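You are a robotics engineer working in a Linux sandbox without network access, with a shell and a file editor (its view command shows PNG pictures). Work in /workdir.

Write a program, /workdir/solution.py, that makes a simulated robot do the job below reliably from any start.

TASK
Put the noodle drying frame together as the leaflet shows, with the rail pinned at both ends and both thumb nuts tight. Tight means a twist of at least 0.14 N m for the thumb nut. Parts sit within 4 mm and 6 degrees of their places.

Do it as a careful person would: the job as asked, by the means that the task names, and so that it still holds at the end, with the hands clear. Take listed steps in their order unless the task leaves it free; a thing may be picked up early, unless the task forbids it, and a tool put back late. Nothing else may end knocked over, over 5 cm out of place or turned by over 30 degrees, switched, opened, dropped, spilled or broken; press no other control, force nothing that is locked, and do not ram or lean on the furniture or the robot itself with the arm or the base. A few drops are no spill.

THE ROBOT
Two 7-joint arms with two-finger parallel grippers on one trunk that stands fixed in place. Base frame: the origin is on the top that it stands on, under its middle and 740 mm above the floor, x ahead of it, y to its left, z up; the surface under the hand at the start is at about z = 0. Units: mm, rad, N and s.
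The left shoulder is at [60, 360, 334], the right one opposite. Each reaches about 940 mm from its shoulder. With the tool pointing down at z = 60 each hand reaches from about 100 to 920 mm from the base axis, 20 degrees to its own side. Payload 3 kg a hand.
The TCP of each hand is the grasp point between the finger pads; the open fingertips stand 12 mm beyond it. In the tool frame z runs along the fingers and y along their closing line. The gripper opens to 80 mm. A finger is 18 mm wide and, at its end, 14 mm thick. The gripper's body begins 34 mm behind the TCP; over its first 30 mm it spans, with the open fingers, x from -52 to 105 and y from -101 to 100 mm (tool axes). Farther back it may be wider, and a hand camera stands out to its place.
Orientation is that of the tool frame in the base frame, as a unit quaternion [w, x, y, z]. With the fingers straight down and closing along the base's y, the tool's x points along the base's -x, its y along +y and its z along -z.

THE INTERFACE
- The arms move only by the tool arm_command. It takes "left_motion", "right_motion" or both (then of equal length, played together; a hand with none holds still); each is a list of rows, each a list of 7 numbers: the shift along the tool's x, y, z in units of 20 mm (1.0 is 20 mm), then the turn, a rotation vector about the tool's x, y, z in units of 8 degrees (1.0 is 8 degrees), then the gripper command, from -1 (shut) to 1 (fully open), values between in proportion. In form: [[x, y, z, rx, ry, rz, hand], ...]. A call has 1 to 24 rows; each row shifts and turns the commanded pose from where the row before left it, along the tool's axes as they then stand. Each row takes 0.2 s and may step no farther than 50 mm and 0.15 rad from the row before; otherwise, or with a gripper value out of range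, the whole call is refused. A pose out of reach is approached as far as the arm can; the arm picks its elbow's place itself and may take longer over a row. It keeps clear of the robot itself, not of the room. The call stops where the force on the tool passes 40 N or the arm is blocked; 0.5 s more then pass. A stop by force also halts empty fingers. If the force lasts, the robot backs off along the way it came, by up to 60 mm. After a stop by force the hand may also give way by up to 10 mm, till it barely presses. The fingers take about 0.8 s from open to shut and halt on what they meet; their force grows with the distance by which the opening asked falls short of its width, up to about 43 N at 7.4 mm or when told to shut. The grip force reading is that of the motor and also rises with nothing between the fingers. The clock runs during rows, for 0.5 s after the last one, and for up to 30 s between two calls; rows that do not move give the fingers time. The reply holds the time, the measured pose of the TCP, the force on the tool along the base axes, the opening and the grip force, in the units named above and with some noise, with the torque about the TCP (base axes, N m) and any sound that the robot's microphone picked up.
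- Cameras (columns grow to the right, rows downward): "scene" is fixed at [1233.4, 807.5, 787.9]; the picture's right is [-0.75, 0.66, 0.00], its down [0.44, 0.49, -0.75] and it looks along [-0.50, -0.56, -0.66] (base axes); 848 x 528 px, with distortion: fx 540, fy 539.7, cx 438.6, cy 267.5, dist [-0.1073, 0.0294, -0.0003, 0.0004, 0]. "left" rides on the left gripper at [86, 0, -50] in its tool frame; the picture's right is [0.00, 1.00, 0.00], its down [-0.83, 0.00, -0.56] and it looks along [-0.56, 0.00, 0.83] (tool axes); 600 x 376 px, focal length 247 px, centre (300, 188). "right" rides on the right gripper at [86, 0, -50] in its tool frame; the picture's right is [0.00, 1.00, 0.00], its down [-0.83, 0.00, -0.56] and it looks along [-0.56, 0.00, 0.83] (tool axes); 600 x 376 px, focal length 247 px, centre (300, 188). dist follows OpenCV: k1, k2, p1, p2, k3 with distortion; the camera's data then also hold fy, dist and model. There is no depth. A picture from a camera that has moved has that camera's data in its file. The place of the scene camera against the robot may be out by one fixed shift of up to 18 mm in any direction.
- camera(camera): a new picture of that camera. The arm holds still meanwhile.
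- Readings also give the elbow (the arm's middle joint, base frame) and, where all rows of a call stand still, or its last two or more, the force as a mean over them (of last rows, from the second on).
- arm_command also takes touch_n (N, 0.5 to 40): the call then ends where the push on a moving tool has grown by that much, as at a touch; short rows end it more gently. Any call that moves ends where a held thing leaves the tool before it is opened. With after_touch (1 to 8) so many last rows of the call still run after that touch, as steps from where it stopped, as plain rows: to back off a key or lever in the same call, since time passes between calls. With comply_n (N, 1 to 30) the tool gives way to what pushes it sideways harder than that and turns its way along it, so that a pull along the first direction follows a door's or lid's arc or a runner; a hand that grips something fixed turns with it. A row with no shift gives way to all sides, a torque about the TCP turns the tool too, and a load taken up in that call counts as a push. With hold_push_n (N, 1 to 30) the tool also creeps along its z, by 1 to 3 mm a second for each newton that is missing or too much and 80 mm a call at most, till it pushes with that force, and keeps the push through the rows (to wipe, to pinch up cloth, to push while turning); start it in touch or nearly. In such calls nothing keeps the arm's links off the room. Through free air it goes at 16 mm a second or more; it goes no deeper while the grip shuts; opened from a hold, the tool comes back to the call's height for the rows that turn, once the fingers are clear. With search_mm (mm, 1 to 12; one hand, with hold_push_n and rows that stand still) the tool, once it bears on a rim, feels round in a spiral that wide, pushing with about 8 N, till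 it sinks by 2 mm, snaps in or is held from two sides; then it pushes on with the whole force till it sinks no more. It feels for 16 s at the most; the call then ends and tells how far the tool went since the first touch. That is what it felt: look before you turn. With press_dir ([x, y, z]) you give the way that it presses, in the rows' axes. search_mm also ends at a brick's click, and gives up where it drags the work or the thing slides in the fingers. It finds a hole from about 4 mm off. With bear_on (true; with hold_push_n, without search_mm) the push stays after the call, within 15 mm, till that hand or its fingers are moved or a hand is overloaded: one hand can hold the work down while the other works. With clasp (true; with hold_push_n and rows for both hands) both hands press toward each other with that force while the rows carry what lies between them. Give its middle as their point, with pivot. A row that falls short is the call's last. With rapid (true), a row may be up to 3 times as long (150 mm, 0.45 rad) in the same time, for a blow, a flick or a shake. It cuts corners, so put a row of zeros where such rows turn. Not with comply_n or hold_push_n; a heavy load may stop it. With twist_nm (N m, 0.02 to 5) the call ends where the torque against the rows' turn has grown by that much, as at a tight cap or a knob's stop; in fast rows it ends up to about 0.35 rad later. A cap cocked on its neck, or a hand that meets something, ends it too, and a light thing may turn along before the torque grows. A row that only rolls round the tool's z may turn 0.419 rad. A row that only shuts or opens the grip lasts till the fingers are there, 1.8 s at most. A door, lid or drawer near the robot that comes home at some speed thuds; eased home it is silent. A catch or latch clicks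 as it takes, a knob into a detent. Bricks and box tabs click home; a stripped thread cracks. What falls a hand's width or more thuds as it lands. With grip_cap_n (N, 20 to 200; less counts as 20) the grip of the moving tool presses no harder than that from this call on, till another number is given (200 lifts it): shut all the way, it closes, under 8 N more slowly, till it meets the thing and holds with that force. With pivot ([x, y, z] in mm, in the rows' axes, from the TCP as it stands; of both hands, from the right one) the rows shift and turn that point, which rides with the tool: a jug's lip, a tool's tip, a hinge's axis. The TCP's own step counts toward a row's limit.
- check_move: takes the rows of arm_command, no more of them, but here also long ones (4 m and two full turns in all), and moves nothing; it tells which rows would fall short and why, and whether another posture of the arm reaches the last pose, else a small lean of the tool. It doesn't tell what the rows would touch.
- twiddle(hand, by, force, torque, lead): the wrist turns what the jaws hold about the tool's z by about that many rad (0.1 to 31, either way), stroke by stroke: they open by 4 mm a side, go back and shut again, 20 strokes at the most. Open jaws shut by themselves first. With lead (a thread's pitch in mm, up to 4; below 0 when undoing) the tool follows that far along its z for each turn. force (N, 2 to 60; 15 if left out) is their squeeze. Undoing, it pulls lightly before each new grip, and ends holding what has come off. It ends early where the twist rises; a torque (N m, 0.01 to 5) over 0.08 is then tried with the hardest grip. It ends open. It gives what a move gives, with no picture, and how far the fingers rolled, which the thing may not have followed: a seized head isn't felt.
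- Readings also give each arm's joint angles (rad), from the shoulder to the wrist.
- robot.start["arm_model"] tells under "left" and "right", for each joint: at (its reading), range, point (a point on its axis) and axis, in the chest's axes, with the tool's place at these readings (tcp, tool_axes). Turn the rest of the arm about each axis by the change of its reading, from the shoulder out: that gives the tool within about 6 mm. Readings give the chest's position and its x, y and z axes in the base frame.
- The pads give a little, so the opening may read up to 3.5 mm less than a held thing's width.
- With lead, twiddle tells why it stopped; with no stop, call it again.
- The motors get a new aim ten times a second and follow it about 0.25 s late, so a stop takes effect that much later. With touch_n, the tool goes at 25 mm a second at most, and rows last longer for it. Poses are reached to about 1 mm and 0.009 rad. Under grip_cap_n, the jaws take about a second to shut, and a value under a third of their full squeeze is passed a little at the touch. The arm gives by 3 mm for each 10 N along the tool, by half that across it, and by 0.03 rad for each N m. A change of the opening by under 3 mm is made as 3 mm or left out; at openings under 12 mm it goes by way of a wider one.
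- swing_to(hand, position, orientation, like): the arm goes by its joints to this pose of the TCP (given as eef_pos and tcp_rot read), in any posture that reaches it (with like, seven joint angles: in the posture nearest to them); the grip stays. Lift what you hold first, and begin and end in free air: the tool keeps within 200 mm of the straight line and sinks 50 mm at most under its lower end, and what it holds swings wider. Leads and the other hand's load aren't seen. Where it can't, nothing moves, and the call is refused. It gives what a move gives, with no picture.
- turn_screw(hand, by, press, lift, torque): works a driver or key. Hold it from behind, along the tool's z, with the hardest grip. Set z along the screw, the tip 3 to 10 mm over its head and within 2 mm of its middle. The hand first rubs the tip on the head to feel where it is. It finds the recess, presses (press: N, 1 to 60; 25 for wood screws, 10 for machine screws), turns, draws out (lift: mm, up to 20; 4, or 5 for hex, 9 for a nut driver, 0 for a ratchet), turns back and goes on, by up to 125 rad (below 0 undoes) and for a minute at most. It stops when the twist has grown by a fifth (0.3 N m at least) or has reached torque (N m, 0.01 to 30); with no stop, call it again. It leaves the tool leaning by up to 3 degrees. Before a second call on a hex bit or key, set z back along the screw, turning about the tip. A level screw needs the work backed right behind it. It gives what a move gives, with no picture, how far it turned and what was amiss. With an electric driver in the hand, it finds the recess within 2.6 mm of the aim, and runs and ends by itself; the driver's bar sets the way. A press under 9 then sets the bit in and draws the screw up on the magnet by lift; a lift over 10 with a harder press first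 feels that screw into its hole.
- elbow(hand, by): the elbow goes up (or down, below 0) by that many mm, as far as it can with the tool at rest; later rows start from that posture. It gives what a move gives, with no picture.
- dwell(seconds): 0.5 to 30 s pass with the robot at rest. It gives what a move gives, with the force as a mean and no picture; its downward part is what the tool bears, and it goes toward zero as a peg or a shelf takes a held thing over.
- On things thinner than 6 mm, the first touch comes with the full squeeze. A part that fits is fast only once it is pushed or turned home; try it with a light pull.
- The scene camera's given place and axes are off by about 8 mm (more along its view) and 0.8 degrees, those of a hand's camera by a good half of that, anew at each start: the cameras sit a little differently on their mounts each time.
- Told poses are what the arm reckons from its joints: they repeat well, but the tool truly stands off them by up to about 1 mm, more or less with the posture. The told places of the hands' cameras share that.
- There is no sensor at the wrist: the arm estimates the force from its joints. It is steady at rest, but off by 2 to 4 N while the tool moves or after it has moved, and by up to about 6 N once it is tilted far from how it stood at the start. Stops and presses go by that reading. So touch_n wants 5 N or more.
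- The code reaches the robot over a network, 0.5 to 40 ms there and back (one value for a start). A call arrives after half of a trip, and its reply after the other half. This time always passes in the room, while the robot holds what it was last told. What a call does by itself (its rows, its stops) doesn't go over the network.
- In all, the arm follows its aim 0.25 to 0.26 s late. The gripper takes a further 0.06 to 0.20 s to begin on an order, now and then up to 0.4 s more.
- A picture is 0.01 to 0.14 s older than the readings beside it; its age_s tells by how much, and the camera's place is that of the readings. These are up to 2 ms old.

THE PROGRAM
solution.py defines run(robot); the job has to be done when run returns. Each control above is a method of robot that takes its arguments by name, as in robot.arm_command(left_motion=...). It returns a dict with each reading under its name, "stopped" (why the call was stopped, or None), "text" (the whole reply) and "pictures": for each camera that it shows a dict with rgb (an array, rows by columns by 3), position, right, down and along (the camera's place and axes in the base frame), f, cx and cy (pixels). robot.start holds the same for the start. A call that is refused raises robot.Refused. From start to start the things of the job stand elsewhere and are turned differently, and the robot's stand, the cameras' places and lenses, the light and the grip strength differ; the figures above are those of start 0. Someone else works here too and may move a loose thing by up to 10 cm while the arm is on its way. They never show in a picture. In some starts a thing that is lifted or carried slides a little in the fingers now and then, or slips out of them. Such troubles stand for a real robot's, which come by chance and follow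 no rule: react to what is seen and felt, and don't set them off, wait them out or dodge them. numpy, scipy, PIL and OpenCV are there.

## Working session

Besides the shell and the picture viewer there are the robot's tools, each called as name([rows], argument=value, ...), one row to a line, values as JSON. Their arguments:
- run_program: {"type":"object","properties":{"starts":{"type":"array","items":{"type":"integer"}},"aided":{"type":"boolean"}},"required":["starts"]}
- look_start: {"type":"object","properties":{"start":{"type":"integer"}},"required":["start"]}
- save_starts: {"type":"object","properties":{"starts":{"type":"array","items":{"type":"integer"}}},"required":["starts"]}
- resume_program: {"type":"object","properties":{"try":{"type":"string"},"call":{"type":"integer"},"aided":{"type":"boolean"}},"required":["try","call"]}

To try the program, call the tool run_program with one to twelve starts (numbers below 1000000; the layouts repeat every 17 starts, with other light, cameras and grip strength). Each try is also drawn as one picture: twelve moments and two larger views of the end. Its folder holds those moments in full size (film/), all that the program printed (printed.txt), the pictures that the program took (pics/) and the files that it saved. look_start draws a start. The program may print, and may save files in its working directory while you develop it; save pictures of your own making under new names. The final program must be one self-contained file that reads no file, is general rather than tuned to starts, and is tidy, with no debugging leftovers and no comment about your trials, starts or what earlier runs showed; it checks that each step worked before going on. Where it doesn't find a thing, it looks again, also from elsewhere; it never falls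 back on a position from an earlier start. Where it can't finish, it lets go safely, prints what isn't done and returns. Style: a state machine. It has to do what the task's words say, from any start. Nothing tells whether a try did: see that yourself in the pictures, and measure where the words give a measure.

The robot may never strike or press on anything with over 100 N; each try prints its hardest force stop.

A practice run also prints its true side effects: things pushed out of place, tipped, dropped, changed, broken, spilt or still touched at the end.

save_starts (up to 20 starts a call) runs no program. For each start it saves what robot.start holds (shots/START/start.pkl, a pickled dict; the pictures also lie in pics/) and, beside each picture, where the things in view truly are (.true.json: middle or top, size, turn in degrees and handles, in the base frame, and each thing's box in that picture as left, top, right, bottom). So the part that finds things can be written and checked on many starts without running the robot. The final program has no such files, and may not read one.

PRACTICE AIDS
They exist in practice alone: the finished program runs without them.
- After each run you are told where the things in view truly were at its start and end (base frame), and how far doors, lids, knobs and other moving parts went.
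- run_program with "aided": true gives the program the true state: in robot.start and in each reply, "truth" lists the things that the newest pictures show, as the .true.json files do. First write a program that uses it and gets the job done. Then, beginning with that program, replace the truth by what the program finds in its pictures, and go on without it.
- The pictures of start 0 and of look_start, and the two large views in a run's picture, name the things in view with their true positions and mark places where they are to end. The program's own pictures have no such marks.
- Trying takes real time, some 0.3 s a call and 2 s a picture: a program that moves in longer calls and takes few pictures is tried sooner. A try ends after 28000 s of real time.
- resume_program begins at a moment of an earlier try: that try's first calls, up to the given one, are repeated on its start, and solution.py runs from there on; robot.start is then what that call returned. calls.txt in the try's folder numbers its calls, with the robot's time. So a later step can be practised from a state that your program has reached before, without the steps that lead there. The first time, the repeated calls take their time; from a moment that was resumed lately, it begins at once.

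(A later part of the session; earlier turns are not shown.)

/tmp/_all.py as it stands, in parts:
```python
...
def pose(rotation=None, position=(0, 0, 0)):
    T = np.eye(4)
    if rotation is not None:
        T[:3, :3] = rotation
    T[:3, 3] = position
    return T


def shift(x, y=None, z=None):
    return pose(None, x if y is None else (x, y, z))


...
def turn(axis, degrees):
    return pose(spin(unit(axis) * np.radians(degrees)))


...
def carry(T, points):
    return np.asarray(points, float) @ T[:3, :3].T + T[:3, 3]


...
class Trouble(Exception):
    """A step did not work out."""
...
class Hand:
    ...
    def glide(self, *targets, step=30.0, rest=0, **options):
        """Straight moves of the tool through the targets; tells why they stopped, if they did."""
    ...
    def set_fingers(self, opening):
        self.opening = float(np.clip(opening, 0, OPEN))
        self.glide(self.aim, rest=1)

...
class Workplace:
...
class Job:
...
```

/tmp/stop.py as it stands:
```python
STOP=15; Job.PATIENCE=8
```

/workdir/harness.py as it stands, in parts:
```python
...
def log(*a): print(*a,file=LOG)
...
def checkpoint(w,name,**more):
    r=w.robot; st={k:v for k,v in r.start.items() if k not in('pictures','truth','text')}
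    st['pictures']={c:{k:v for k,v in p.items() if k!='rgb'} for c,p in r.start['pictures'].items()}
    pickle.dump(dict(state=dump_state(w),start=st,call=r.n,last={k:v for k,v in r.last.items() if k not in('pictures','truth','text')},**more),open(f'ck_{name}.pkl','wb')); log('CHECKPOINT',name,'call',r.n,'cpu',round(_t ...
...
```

```bash
cd /workdir && cat src/a_geometry.py | sed -n 75,179p; cat harness.py | sed -n '/def save_state/,/def checkpoint/p;/def slots_of/,/^def /p' | head -70
```

```text
    return length(A[:3, 3] - B[:3, 3]), np.degrees(length(spin_of(inverse(A) @ B)))


def blend(A, B, s):
    R = A[:3, :3] @ spin(s * spin_of(inverse(A) @ B))
    return pose(R, (1 - s) * A[:3, 3] + s * B[:3, 3])


def heading(v):
    return float(np.degrees(np.arctan2(v[1], v[0])))


def levelled(T):
    """The pose set flat on the table."""
    return shift(*T[:2, 3], 0) @ turn(Z, heading(T[:3, 0]))


def aligned(a, b):
    """The smallest turn that takes the direction a into b."""
    axis = np.cross(unit(a), unit(b))
    return turn(axis, angle_between(a, b)) if length(axis) > 1e-9 else pose()


class Boxes:
    """Oriented boxes: poses (..., n, 4, 4) of their middles, half sizes (n, 3) and
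    the radii (n) by which they are padded all round."""

    def __init__(self, poses=(), halves=(), radii=0.0):
        self.poses = np.asarray(poses, float) if len(poses) else np.zeros((0, 4, 4))
        self.halves = np.asarray(halves, float).reshape(-1, 3)
        self.radii = np.zeros(len(self.halves)) + radii

    def __len__(self):
        return len(self.halves)

    @classmethod
    def spanning(cls, *spans, rounded=0.0):
        """From ((x0, x1), (y0, y1), (z0, z1)) ranges."""
        spans = np.array(spans, float)
        halves = np.abs(np.diff(spans, axis=2)[..., 0]) / 2
        return cls([shift(s.mean(1)) for s in spans], halves - rounded, rounded)

    @classmethod
    def capsule(cls, a, b, radius):
        a, b = np.asarray(a, float), np.asarray(b, float)
        way = (b - a) * (1 if b[2] >= a[2] else -1)
        return cls([shift((a + b) / 2) @ aligned(Z, way)], [(0, 0, length(way) / 2)], radius)

    @classmethod
    def joined(cls, groups):
        groups = [g for g in groups if len(g)]
        if not groups:
            return cls()
        return cls(np.concatenate([g.poses for g in groups], axis=-3),
                   np.concatenate([g.halves for g in groups]), np.concatenate([g.radii for g in groups]))

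    def moved(self, T):
        return Boxes(T[..., None, :, :] @ self.poses, self.halves, self.radii)

    def grown(self, by):
        return Boxes(self.poses, self.halves, self.radii + by)

    def hide(self, points, eye):
        """Which of the points are hidden from the eye by these boxes."""
        if not len(self) or not len(points):
            return np.zeros(len(points), bool)
        R, c, half = self.poses[:, :3, :3], self.poses[:, :3, 3], self.halves + self.radii[:, None]
        middle = points.mean(0)
        way = middle - eye
        s = np.clip((c - eye) @ way / (way @ way), 0, 1)
        reach = np.linalg.norm(points - middle, axis=1).max() + np.linalg.norm(half, axis=1)
        near = np.linalg.norm(eye + s[:, None] * way - c, axis=1) < reach
        R, c, half = R[near], c[near], half[near, None]
        start = (eye - c)[:, None] @ R
        step = (points - eye) @ R
        step = np.where(np.abs(step) < 1e-9, 1e-9, step)
        a, b = (-half - start) / step, (half - start) / step
        enter, leave = np.minimum(a, b).max(2), np.maximum(a, b).min(2)
        return ((enter < leave) & (enter > 0) & (enter < 1)).any(0)

    def gaps(self, other, limit=40.0):
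        """Least separation of each of these boxes from the others, at most limit."""
        poses = self.poses.reshape(-1, 4, 4)
        result = np.full(len(poses), float(limit))
        if not len(self) or not len(other):
            return result.reshape(self.poses.shape[:-2])
        index = np.arange(len(poses)) % len(self)
        halves, radii = self.halves[index], self.radii[index]
        reach = np.linalg.norm(halves, axis=1) + radii + limit
        for T, half, radius in zip(other.poses, other.halves, other.radii):
            offset = (poses[:, :3, 3] - T[:3, 3]) @ T[:3, :3]
            outside = np.sign(offset) * np.maximum(np.abs(offset) - half, 0)
            i = np.flatnonzero(np.einsum("nk,nk->n", outside, outside) < (reach + radius) ** 2)
            if not len(i):
                continue
            A = poses[i, :3, :3].transpose(0, 2, 1) @ T[:3, :3]
            B = np.broadcast_to(np.eye(3), A.shape)
            crossed = np.cross(A[:, :, None], B[:, None]).reshape(-1, 9, 3)
            axes = np.concatenate([A, B, crossed, outside[i, None]], axis=1)
            norms = np.linalg.norm(axes, axis=2)
            gap = (np.abs(axes @ offset[i, :, None])[..., 0] - np.abs(axes) @ half
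                   - (np.abs(axes @ A.transpose(0, 2, 1)) @ halves[i, :, None])[..., 0])
            gap = np.where(norms > 1e-3, gap / np.maximum(norms, 1e-3), -np.inf).max(1)
            result[i] = np.minimum(result[i], gap - radii[i] - radius)
        return result.reshape(self.poses.shape[:-2])
def slots_of(w):
    slots=frame_slots(w.plank)
    for s in slots:
        if s.host.part is not None:
            c=[p for p in w.parts if p.kind==s.kind and isinstance(p.parent,Part) and length(p.world()[:3,3]-s.seat()[:3,3])<(30 if s.kind=='rail' else 14)]
            if c and s.kind=='rail' and c[0].local[0,0]<0 and not any(p.parent is c[0] for p in w.parts): c[0].attach(c[0].parent,c[0].local@turn(Z,180))
            s.part=c[0] if c else None; s.settled=bool(c) and length(s.error())<4
    return slots
def truths(robot,*names): return [(t['name'],t['centre'],{k:v for k,v in t.items() if k not in('name','centre','box','size')}) for t in getattr(robot,'lasttruth',[]) if any(n in t['name'] for n in names)]
```

```bash
cd /workdir && cat harness.py xj.py go.sh build.py; cat src/f_hands.py
```

```text
import pickle,time as _time
np.set_printoptions(precision=2,suppress=True,linewidth=200)
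LOG=open('log.txt','w',buffering=1)
def log(*a): print(*a,file=LOG)
class Spy:
    def __init__(s,robot): s._r=robot; s.start=robot.start; s.Refused=robot.Refused; s.n=0; s.truth={}; s.time=0; s.last=robot.start; s.note(robot.start)
    def note(s,r):
        if r.get('truth'): s.lasttruth=r['truth']
    def __getattr__(s,k):
        f=getattr(s._r,k)
        def g(**a):
            try: r=f(**a)
            except s.Refused as e:
                log('REFUSED',k,e,np.round(a.get('position',0)),np.round(a.get('like',0),2),s.last.get(a.get('hand','left')+'_joint angles')); raise
            s.n+=1; s.note(r)
            if k=='camera':
                log(f'#{s.n} camera',a['camera']); s.pic=r['pictures'][a['camera']]
            else:
                before,s.last=s.last,r
                h=a.get('hand') or ('left' if 'left_motion' in a else 'right')
                ex={x:(np.round(y,2).tolist() if isinstance(y,(list,float)) else y) for x,y in a.items() if x not in('hand','position','orientation','like','left_motion','right_motion')}
                if k=='arm_command': ex['rows']=len(a[h+'_motion'])
                if k=='swing_to':
                    ex['dq']=round(float(np.abs(np.array(a['like'])-r[h+'_joint angles']).max()),3)
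                    if ex['dq']>0.06: log('  SWING from',before[h+'_joint angles'],'like',np.round(a['like'],2),'to',np.round(a['position']),'got',r[h+'_joint angles'])
                log(f"#{s.n} t={r['time']:.1f} {k[:5]} {h[0]} {r[h+'_eef_pos']} F{r[h+'_ft_force']} gap {r[h+'_finger_gap']}",ex,('STOP '+r['stopped'].split('): ')[-1][:34]) if r['stopped'] else '')
                extra=[l for l in r['text'].split('\n') if l and not l.startswith(('left_','right_','time','chest','truth','stopped','left joints allow','right joints allow','stops so far'))]
                if extra: log('    ',' | '.join(extra)[:400])
            return r
        return g
def keep(view,name,**more):
    d=dict(rgb=view.rgb,focal=view.focal,centre=view.centre,dist=view.distortion,mount=view.mount.local,owner=view.mount.parent,tools={k:n.local for k,n in view.tools.items()},bulk=(view.bulk.poses,view.bulk.halves,view.bulk.radii),**more)
    pickle.dump(d,open(name+'.pkl','wb'))
import base64,zlib
_N=[0]
_oldpic=Workplace.picture
def _pic(self,camera):
    v=_oldpic(self,camera); _N[0]+=1; v.name=f'v{_N[0]:03d}{camera[0]}'; log('   =',v.name); VIEWS.append((v,self)); return v
VIEWS=[]
Workplace.picture=_pic
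def dump_state(w):
    idx={id(p):k for k,p in enumerate(w.parts)}
    return dict(parts=[(p.kind,p.local.copy(),idx.get(id(p.parent),p.parent if isinstance(p.parent,str) else None),{k:v for k,v in vars(p).items() if k not in('kind','local','parent','shape')}) for p in w.parts],
        hands={n:dict(mount=h.mount.local,told=h.told_mount,aim=h.aim,opening=h.opening,parked=h.parked,held=h.held_width,load=idx.get(id(h.load))) for n,h in w.hands.items()},scene=w.scene_camera,colours=w.table_colours,bare=None if w.bare_table is None else np.packbits(w.bare_table),top=w.table_top)
def flush():
    for v,w in VIEWS: keep(v,v.name,state=dump_state(w))
    VIEWS.clear()
_oldcall=Hand.call
def _call(self,control,**a):
    flush(); return _oldcall(self,control,**a)
Hand.call=_call
def checkpoint(w,name,**more):
    r=w.robot; st={k:v for k,v in r.start.items() if k not in('pictures','truth','text')}
    st['pictures']={c:{k:v for k,v in p.items() if k!='rgb'} for c,p in r.start['pictures'].items()}
    pickle.dump(dict(state=dump_state(w),start=st,call=r.n,last={k:v for k,v in r.last.items() if k not in('pictures','truth','text')},**more),open(f'ck_{name}.pkl','wb')); log('CHECKPOINT',name,'call',r.n,'cpu',round(_time.process_time(),1))
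def load_state(w,s):
    w.parts=[Part(k,T) for k,T,_,_ in s['parts']]
    for p,(_,_,par,ex) in zip(w.parts,s['parts']): p.parent=w.parts[par] if isinstance(par,int) else par; vars(p).update(ex)
    for p in w.parts:
        if p.parent is not None and p.anchor is None: p.anchor=p.local if isinstance(p.parent,str) else shift(np.sign(p.local[0,3])*POST_X,0,PLANK_TOP)
    w.plank=next((p for p in w.parts if p.kind=='plank'),None)
    for n,d in s['hands'].items():
        h=w.hands[n]; h.mount.local,h.told_mount,h.aim,h.opening,h.parked=d['mount'],d['told'],d['aim'],d['opening'],d['parked']; h.held_width=d.get('held',0); h.load=None if d['load'] is None else w.parts[d['load']]
    w.scene_camera=s['scene']; w.table_colours=s['colours']; w.unseen=Boxes()
    G=ground(REACH,4)
    if 'top' in s: w.bare_table=np.unpackbits(s['bare'])[:G[...,0].size].reshape(G.shape[:2])>0; w.table_top=s['top']
    else:
        O=ground(((150,980),(-800,900)),4); b=np.unpackbits(s['bare'])[:O[...,0].size].reshape(O.shape[:2]); w.table_top=np.percentile(O[b>0][:,:2],(.7,99.3),axis=0).T
        w.bare_table=cv2.medianBlur(sample(b,(G[...,:2]-(150,-800))/4),3)>0
def resumed(robot):
    ck=pickle.loads(zlib.decompress(base64.b64decode(CK))); robot.start=ck['start']; robot.n=ck['call']; robot.last=ck['last']
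    w=Workplace(robot); w.read(ck['last']); load_state(w,ck['state']); _N[0]=ck['call']; return w,ck
def slots_of(w):
    slots=frame_slots(w.plank)
    for s in slots:
        if s.host.part is not None:
            c=[p for p in w.parts if p.kind==s.kind and isinstance(p.parent,Part) and length(p.world()[:3,3]-s.seat()[:3,3])<(30 if s.kind=='rail' else 14)]
            if c and s.kind=='rail' and c[0].local[0,0]<0 and not any(p.parent is c[0] for p in w.parts): c[0].attach(c[0].parent,c[0].local@turn(Z,180))
            s.part=c[0] if c else None; s.settled=bool(c) and length(s.error())<4
    return slots
def truths(robot,*names): return [(t['name'],t['centre'],{k:v for k,v in t.items() if k not in('name','centre','box','size')}) for t in getattr(robot,'lasttruth',[]) if any(n in t['name'] for n in names)]
def six(T): return np.r_[T[:3,3],np.degrees(spin_of(T))].round(2)
_oldread=Workplace.read
TRACK=[]
def _read(self,reply):
    _oldread(self,reply); TRACK.append((getattr(self.robot,'n',0),{n:(h.joints,h.gap) for n,h in self.hands.items()}))
    if 'leant' in reply.get('text','') or reply.get('stopped'):
        for n,h in self.hands.items():
            g=h.arm.link_bulk(h.joints).gaps(self.obstacles(),60)
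            if g.min()<30: log('   near',n,h.joints.tolist(),g.round(0))
Workplace.read=_read
def shares(result):
    parts=list(dict.fromkeys(m.part for m in result.matches)); out={}
    for p in parts:
        if result.expected(p)>3: out.setdefault(p.kind,[]).append('%.2f/%d'%(result.share(p),result.expected(p)))
    return ' '.join(k+' '+','.join(v) for k,v in out.items())
_oldmeasure=measure_frame
def measure_frame(*a,**k):
    r=_oldmeasure(*a,**k); log('  fit',shares(r)); return r
def judge(robot):
    things={}
    for c in ('left','right','scene'):
        for t in robot.camera(camera=c).get('truth') or []: things[(t['name'],tuple(t['centre']))]=t
    things=list(things.values()); pl=[t for t in things if 'plank' in t['name']]
    if not pl: return
    P=inverse(shift(*pl[0]['centre'][:2],0)@turn(Z,pl[0]['yaw']))
    places={'upright':[(s*116,0,118.5) for s in (-1,1)],'rail':[(0,0,97.5)],'pin':[(s*134,0,101.5) for s in (-1,1)],'arm':[(s*116,0,209) for s in (-1,1)],'nut':[(s*116,0,228) for s in (-1,1)],'rod':[(0,y,216.8) for y in NOTCHES]}
    out=[]
    for k,ps in places.items():
        c=np.array([carry(P,t['centre']) for t in things if t['name'].endswith(k)]).reshape(-1,3)
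        out.append(k+' '+' '.join('%.1f'%np.linalg.norm(c-p,axis=1).min() if len(c) else '-' for p in ps))
    ang={k:[round((t['yaw']-pl[0]['yaw']+90)%180-90) for t in things if t['name'].endswith(k)] for k in ('upright','rail','arm','rod')}
    log('JUDGE',' | '.join(out),'t',robot.last['time'],'yaw',*ang.values())
def run(robot):
    robot=Spy(robot)
    try:
        if CK:
            w,ck=resumed(robot); job=Job.__new__(Job); job.place=w; job.slots=slots_of(w); job.slot=job.plan=None; job.troubles=0; job.fetched=[]; job.inspected=False; job.robot=robot; state=job.choose
        else: job=Job(robot); state=job.survey
        old=Job.choose; seen=[None]
        def choose(self):
            n=sum(s.part is not None for s in self.slots)
            if n!=seen[0]:
                if seen[0] is not None or not CK: checkpoint(self.place,'%02d'%n)
                seen[0]=n
            if n>=STOP and n<15 and all(s.settled for s in self.slots if s.part): return None
            return old(self)
        Job.choose=choose
        if CK: state=job.choose
        job.run(state)
        judge(robot)
    finally: flush()
#!/bin/bash
# go.sh STOP [ck.pkl] [PATIENCE]
cd /workdir; echo "STOP=$1; Job.PATIENCE=${3:-2}" > /tmp/stop.py; python3 build.py xj.py /tmp/stop.py ${2#-}
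"""build.py                       -> final solution.py
   build.py exp.py [ck_x.pkl]     -> solution.py = sources + dev harness + experiment files (+ embedded checkpoint)"""
import glob,sys,base64,zlib,pickle
src='\n\n'.join(open(f).read().rstrip('\n')+'\n' for f in sorted(glob.glob('/workdir/src/*.py')))
if len(sys.argv)>1:
    src+='\n\nCK=None\n'+open('/workdir/harness.py').read()
    for f in sys.argv[1:]:
        if f.endswith('.pkl'):
            src+='\nCK=%r\n'%base64.b64encode(zlib.compress(open(f,'rb').read())); print('resume at call',pickle.load(open(f,'rb'))['call'])
        else: src+='\n\n'+open(f).read()
if len(sys.argv)==1: src=''.join(l for l in src.splitlines(True) if 'file=LOG' not in l)
compile(src,'solution.py','exec')
open('/workdir/solution.py','w').write(src); print(len(src.splitlines()),'lines')
# ----------------------------------------------------------------------------
# The hands: readings and moves
# ----------------------------------------------------------------------------

LEG = np.array([0.4, 0.4, 0.5, 0.5, 0.55, 0.55, 0.85])     # rad: longer swings stray from their planned way


class Trouble(Exception):
    """A step did not work out."""


class NoRoom(Trouble):
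    """An arm has no way to where it is wanted."""


def tool_turn(yaw, tilt):
    """The tool pointing down, tilted about its closing line and turned about the
    vertical. With a tilt above 0 the camera swings down and looks flatter."""
    return turn(Z, yaw) @ turn(Y, -tilt) @ DOWN


def between(waypoints, step, degrees):
    """Poses that lead through the waypoints by steps no larger than these."""
    poses = [waypoints[0]]
    for a, b in zip(waypoints, waypoints[1:]):
        distance, angle = apart(a, b)
        count = max(1, int(np.ceil(max(distance / step, angle / degrees))))
        poses += [blend(a, b, (k + 1) / count) for k in range(count)]
    return poses


class Hand:
    def __init__(self, robot, name, report):
        self.robot, self.name, self.report = robot, name, report
        self.arm = Arm(robot.start, name)
        self.slim_arm = Arm(robot.start, name, link_room=1.5, palm_room=0.7)
        self.read(robot.start)
        self.aim = self.pose                # the commanded pose
        self.opening = self.gap             # the commanded opening
        self.told_mount = inverse(self.pose) @ camera_pose(robot.start["pictures"][name])
        self.mount = Node(self.told_mount, name)
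        self.side = 1 if name == "left" else -1
        self.load, self.held_width, self.parked = None, 0.0, False

    def read(self, reply):
        def reading(key):
            return np.array(reply[f"{self.name}_{key}"], float)

        self.pose = pose(Rotation.from_quat(np.roll(reading("tcp_rot"), -1)).as_matrix(), reading("eef_pos"))
        self.joints, self.force, self.moment = reading("joint angles"), reading("ft_force"), reading("moment")
        self.gap = float(np.clip(reading("finger_gap"), 0, OPEN))

    def call(self, control, **arguments):
        reply = getattr(self.robot, control)(**arguments)
        self.report(reply)
        distance, angle = apart(self.aim, self.pose)
        if reply["stopped"] or distance > 6 or angle > 3:
            self.aim = self.pose
        if self.load and self.gap < self.held_width - 6.5:
            raise Trouble(f"the {self.load.kind} has slipped out of the fingers")
        return reply

    def load_bulk(self):
        return self.load.shape.hull.moved(self.load.local) if self.load else Boxes()

    def hand_bulk(self):
        return self.arm.hand_bulk(self.gap, self.load_bulk())

    def bulk(self):
        return self.arm.bulk(self.joints, self.hand_bulk())

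    def glide(self, *targets, step=30.0, rest=0, **options):
        """Straight moves of the tool through the targets; tells why they stopped, if they did."""
        poses = between([self.aim, *targets], step, min(step / 5 + 1, 7.5))
        poses += poses[-1:] * rest
        for first in range(0, len(poses) - 1, 24):
            chunk = poses[first:first + 25]
            moves = [inverse(a) @ b for a, b in zip(chunk, chunk[1:])]
            rows = [np.r_[m[:3, 3] / 20, np.degrees(spin_of(m)) / 8, self.opening / 40 - 1].tolist() for m in moves]
            self.aim = chunk[-1]
            stopped = self.call("arm_command", **{f"{self.name}_motion": rows}, **options)["stopped"]
            if stopped or self.aim is not chunk[-1]:
                return stopped or "the arm fell short"
        return None

    def set_fingers(self, opening):
        self.opening = float(np.clip(opening, 0, OPEN))
        self.glide(self.aim, rest=1)

    def open(self):
        if self.opening < OPEN - 1:
            self.set_fingers(OPEN)

    def swing(self, joints, target=None):
        """One short move by the joints, made in halves where it is refused."""
        before, self.aim = self.aim, self.arm.forward(joints) if target is None else target
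        orientation = np.roll(Rotation.from_matrix(self.aim[:3, :3]).as_quat(), 1)
        try:
            stopped = self.call("swing_to", hand=self.name, position=self.aim[:3, 3].tolist(),
                                orientation=orientation.tolist(), like=np.asarray(joints).tolist())["stopped"]
        except self.robot.Refused as refusal:
            self.aim = before
            if np.abs(joints - self.joints).max() < 0.15:
                raise Trouble(f"the {self.name} arm would not swing: {refusal}") from None
            self.swing((self.joints + joints) / 2)
            return self.swing(joints, target)
        if stopped:
            raise Trouble(f"the {self.name} arm did not get there: {stopped}")

    def follow(self, path, target):
        """Swings through joint waypoints to a pose; gives up where the arm takes another posture."""
        legs = [q for a, b in zip(path, path[1:]) for q in np.linspace(a, b, int(max(abs(b - a) / LEG)) + 2)[1:]]
        for joints in legs[:-1]:
            self.swing(joints)
            if np.abs(self.joints - joints).max() > 0.15:
                return False
        self.swing(legs[-1], target)
        return np.abs(self.joints - legs[-1]).max() < 0.4
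```

```bash
cd /workdir && cat > xd.py <<'E'
# dev only: lets parts fall now and then, to exercise the recovery
DROP_P=0.3
_rng=[None]
def _drop(hand):
    hand.drop_in=None
    kind,load=hand.load.kind,hand.load
    log('DROP',kind,hand.pose[:3,3])
    hand.load=None
    hand.opening=min(80,hand.held_width+16)
    a=_rng[0].uniform(0,360)
    hand.glide(shift(carry(turn(Z,a),X*14))@hand.aim,step=7,rest=2)
    hand.glide(shift(0,0,12)@hand.aim)
    hand.load=load
    hand.set_fingers(0)
    raise Trouble('dropped, but the fingers hold something')
_oldpick=pick_up
def pick_up(place,plan):
    if _rng[0] is None: _rng[0]=np.random.default_rng(int(abs(sum(place.robot.start['left_eef_pos'])+sum(place.robot.start['right_eef_pos']))*10))
    hand=plan.hand; hand.drop_in=None
    _oldpick(place,plan)
    if _rng[0].random()<DROP_P*(0.6 if plan.part.kind=='rod' else 1.2):
        hand.drop_in=int(_rng[0].choice([0,1,1,1,2,2]))
        if hand.drop_in==0: _drop(hand)
_oldswing=Hand.swing
def _swing(self,joints,target=None):
    _oldswing(self,joints,target)
    if self.load and getattr(self,'drop_in',None):
        self.drop_in-=1
        if self.drop_in==0: _drop(self)
Hand.swing=_swing
_oldletgo=let_go
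def let_go(hand,slack):
    hand.drop_in=None; _oldletgo(hand,slack)
_oldrecover=Job.recover
_nrec=[0]
def recover(self):
    return _oldrecover(self)
_oldseek=Workplace.seek
def seek(self):
    _oldseek(self); _nrec[0]+=1; checkpoint(self,'s%02d'%_nrec[0])
Workplace.seek=seek
E
cat > gd.sh <<'E'
#!/bin/bash
# like go.sh, with injected drops
cd /workdir; echo "STOP=$1; Job.PATIENCE=${3:-2}" > /tmp/stop.py; python3 build.py xj.py xd.py /tmp/stop.py ${2#-}
E
chmod +x gd.sh; ./gd.sh 15 - 8; cp -r src /tmp/src_047
```

```text
2946 lines
```

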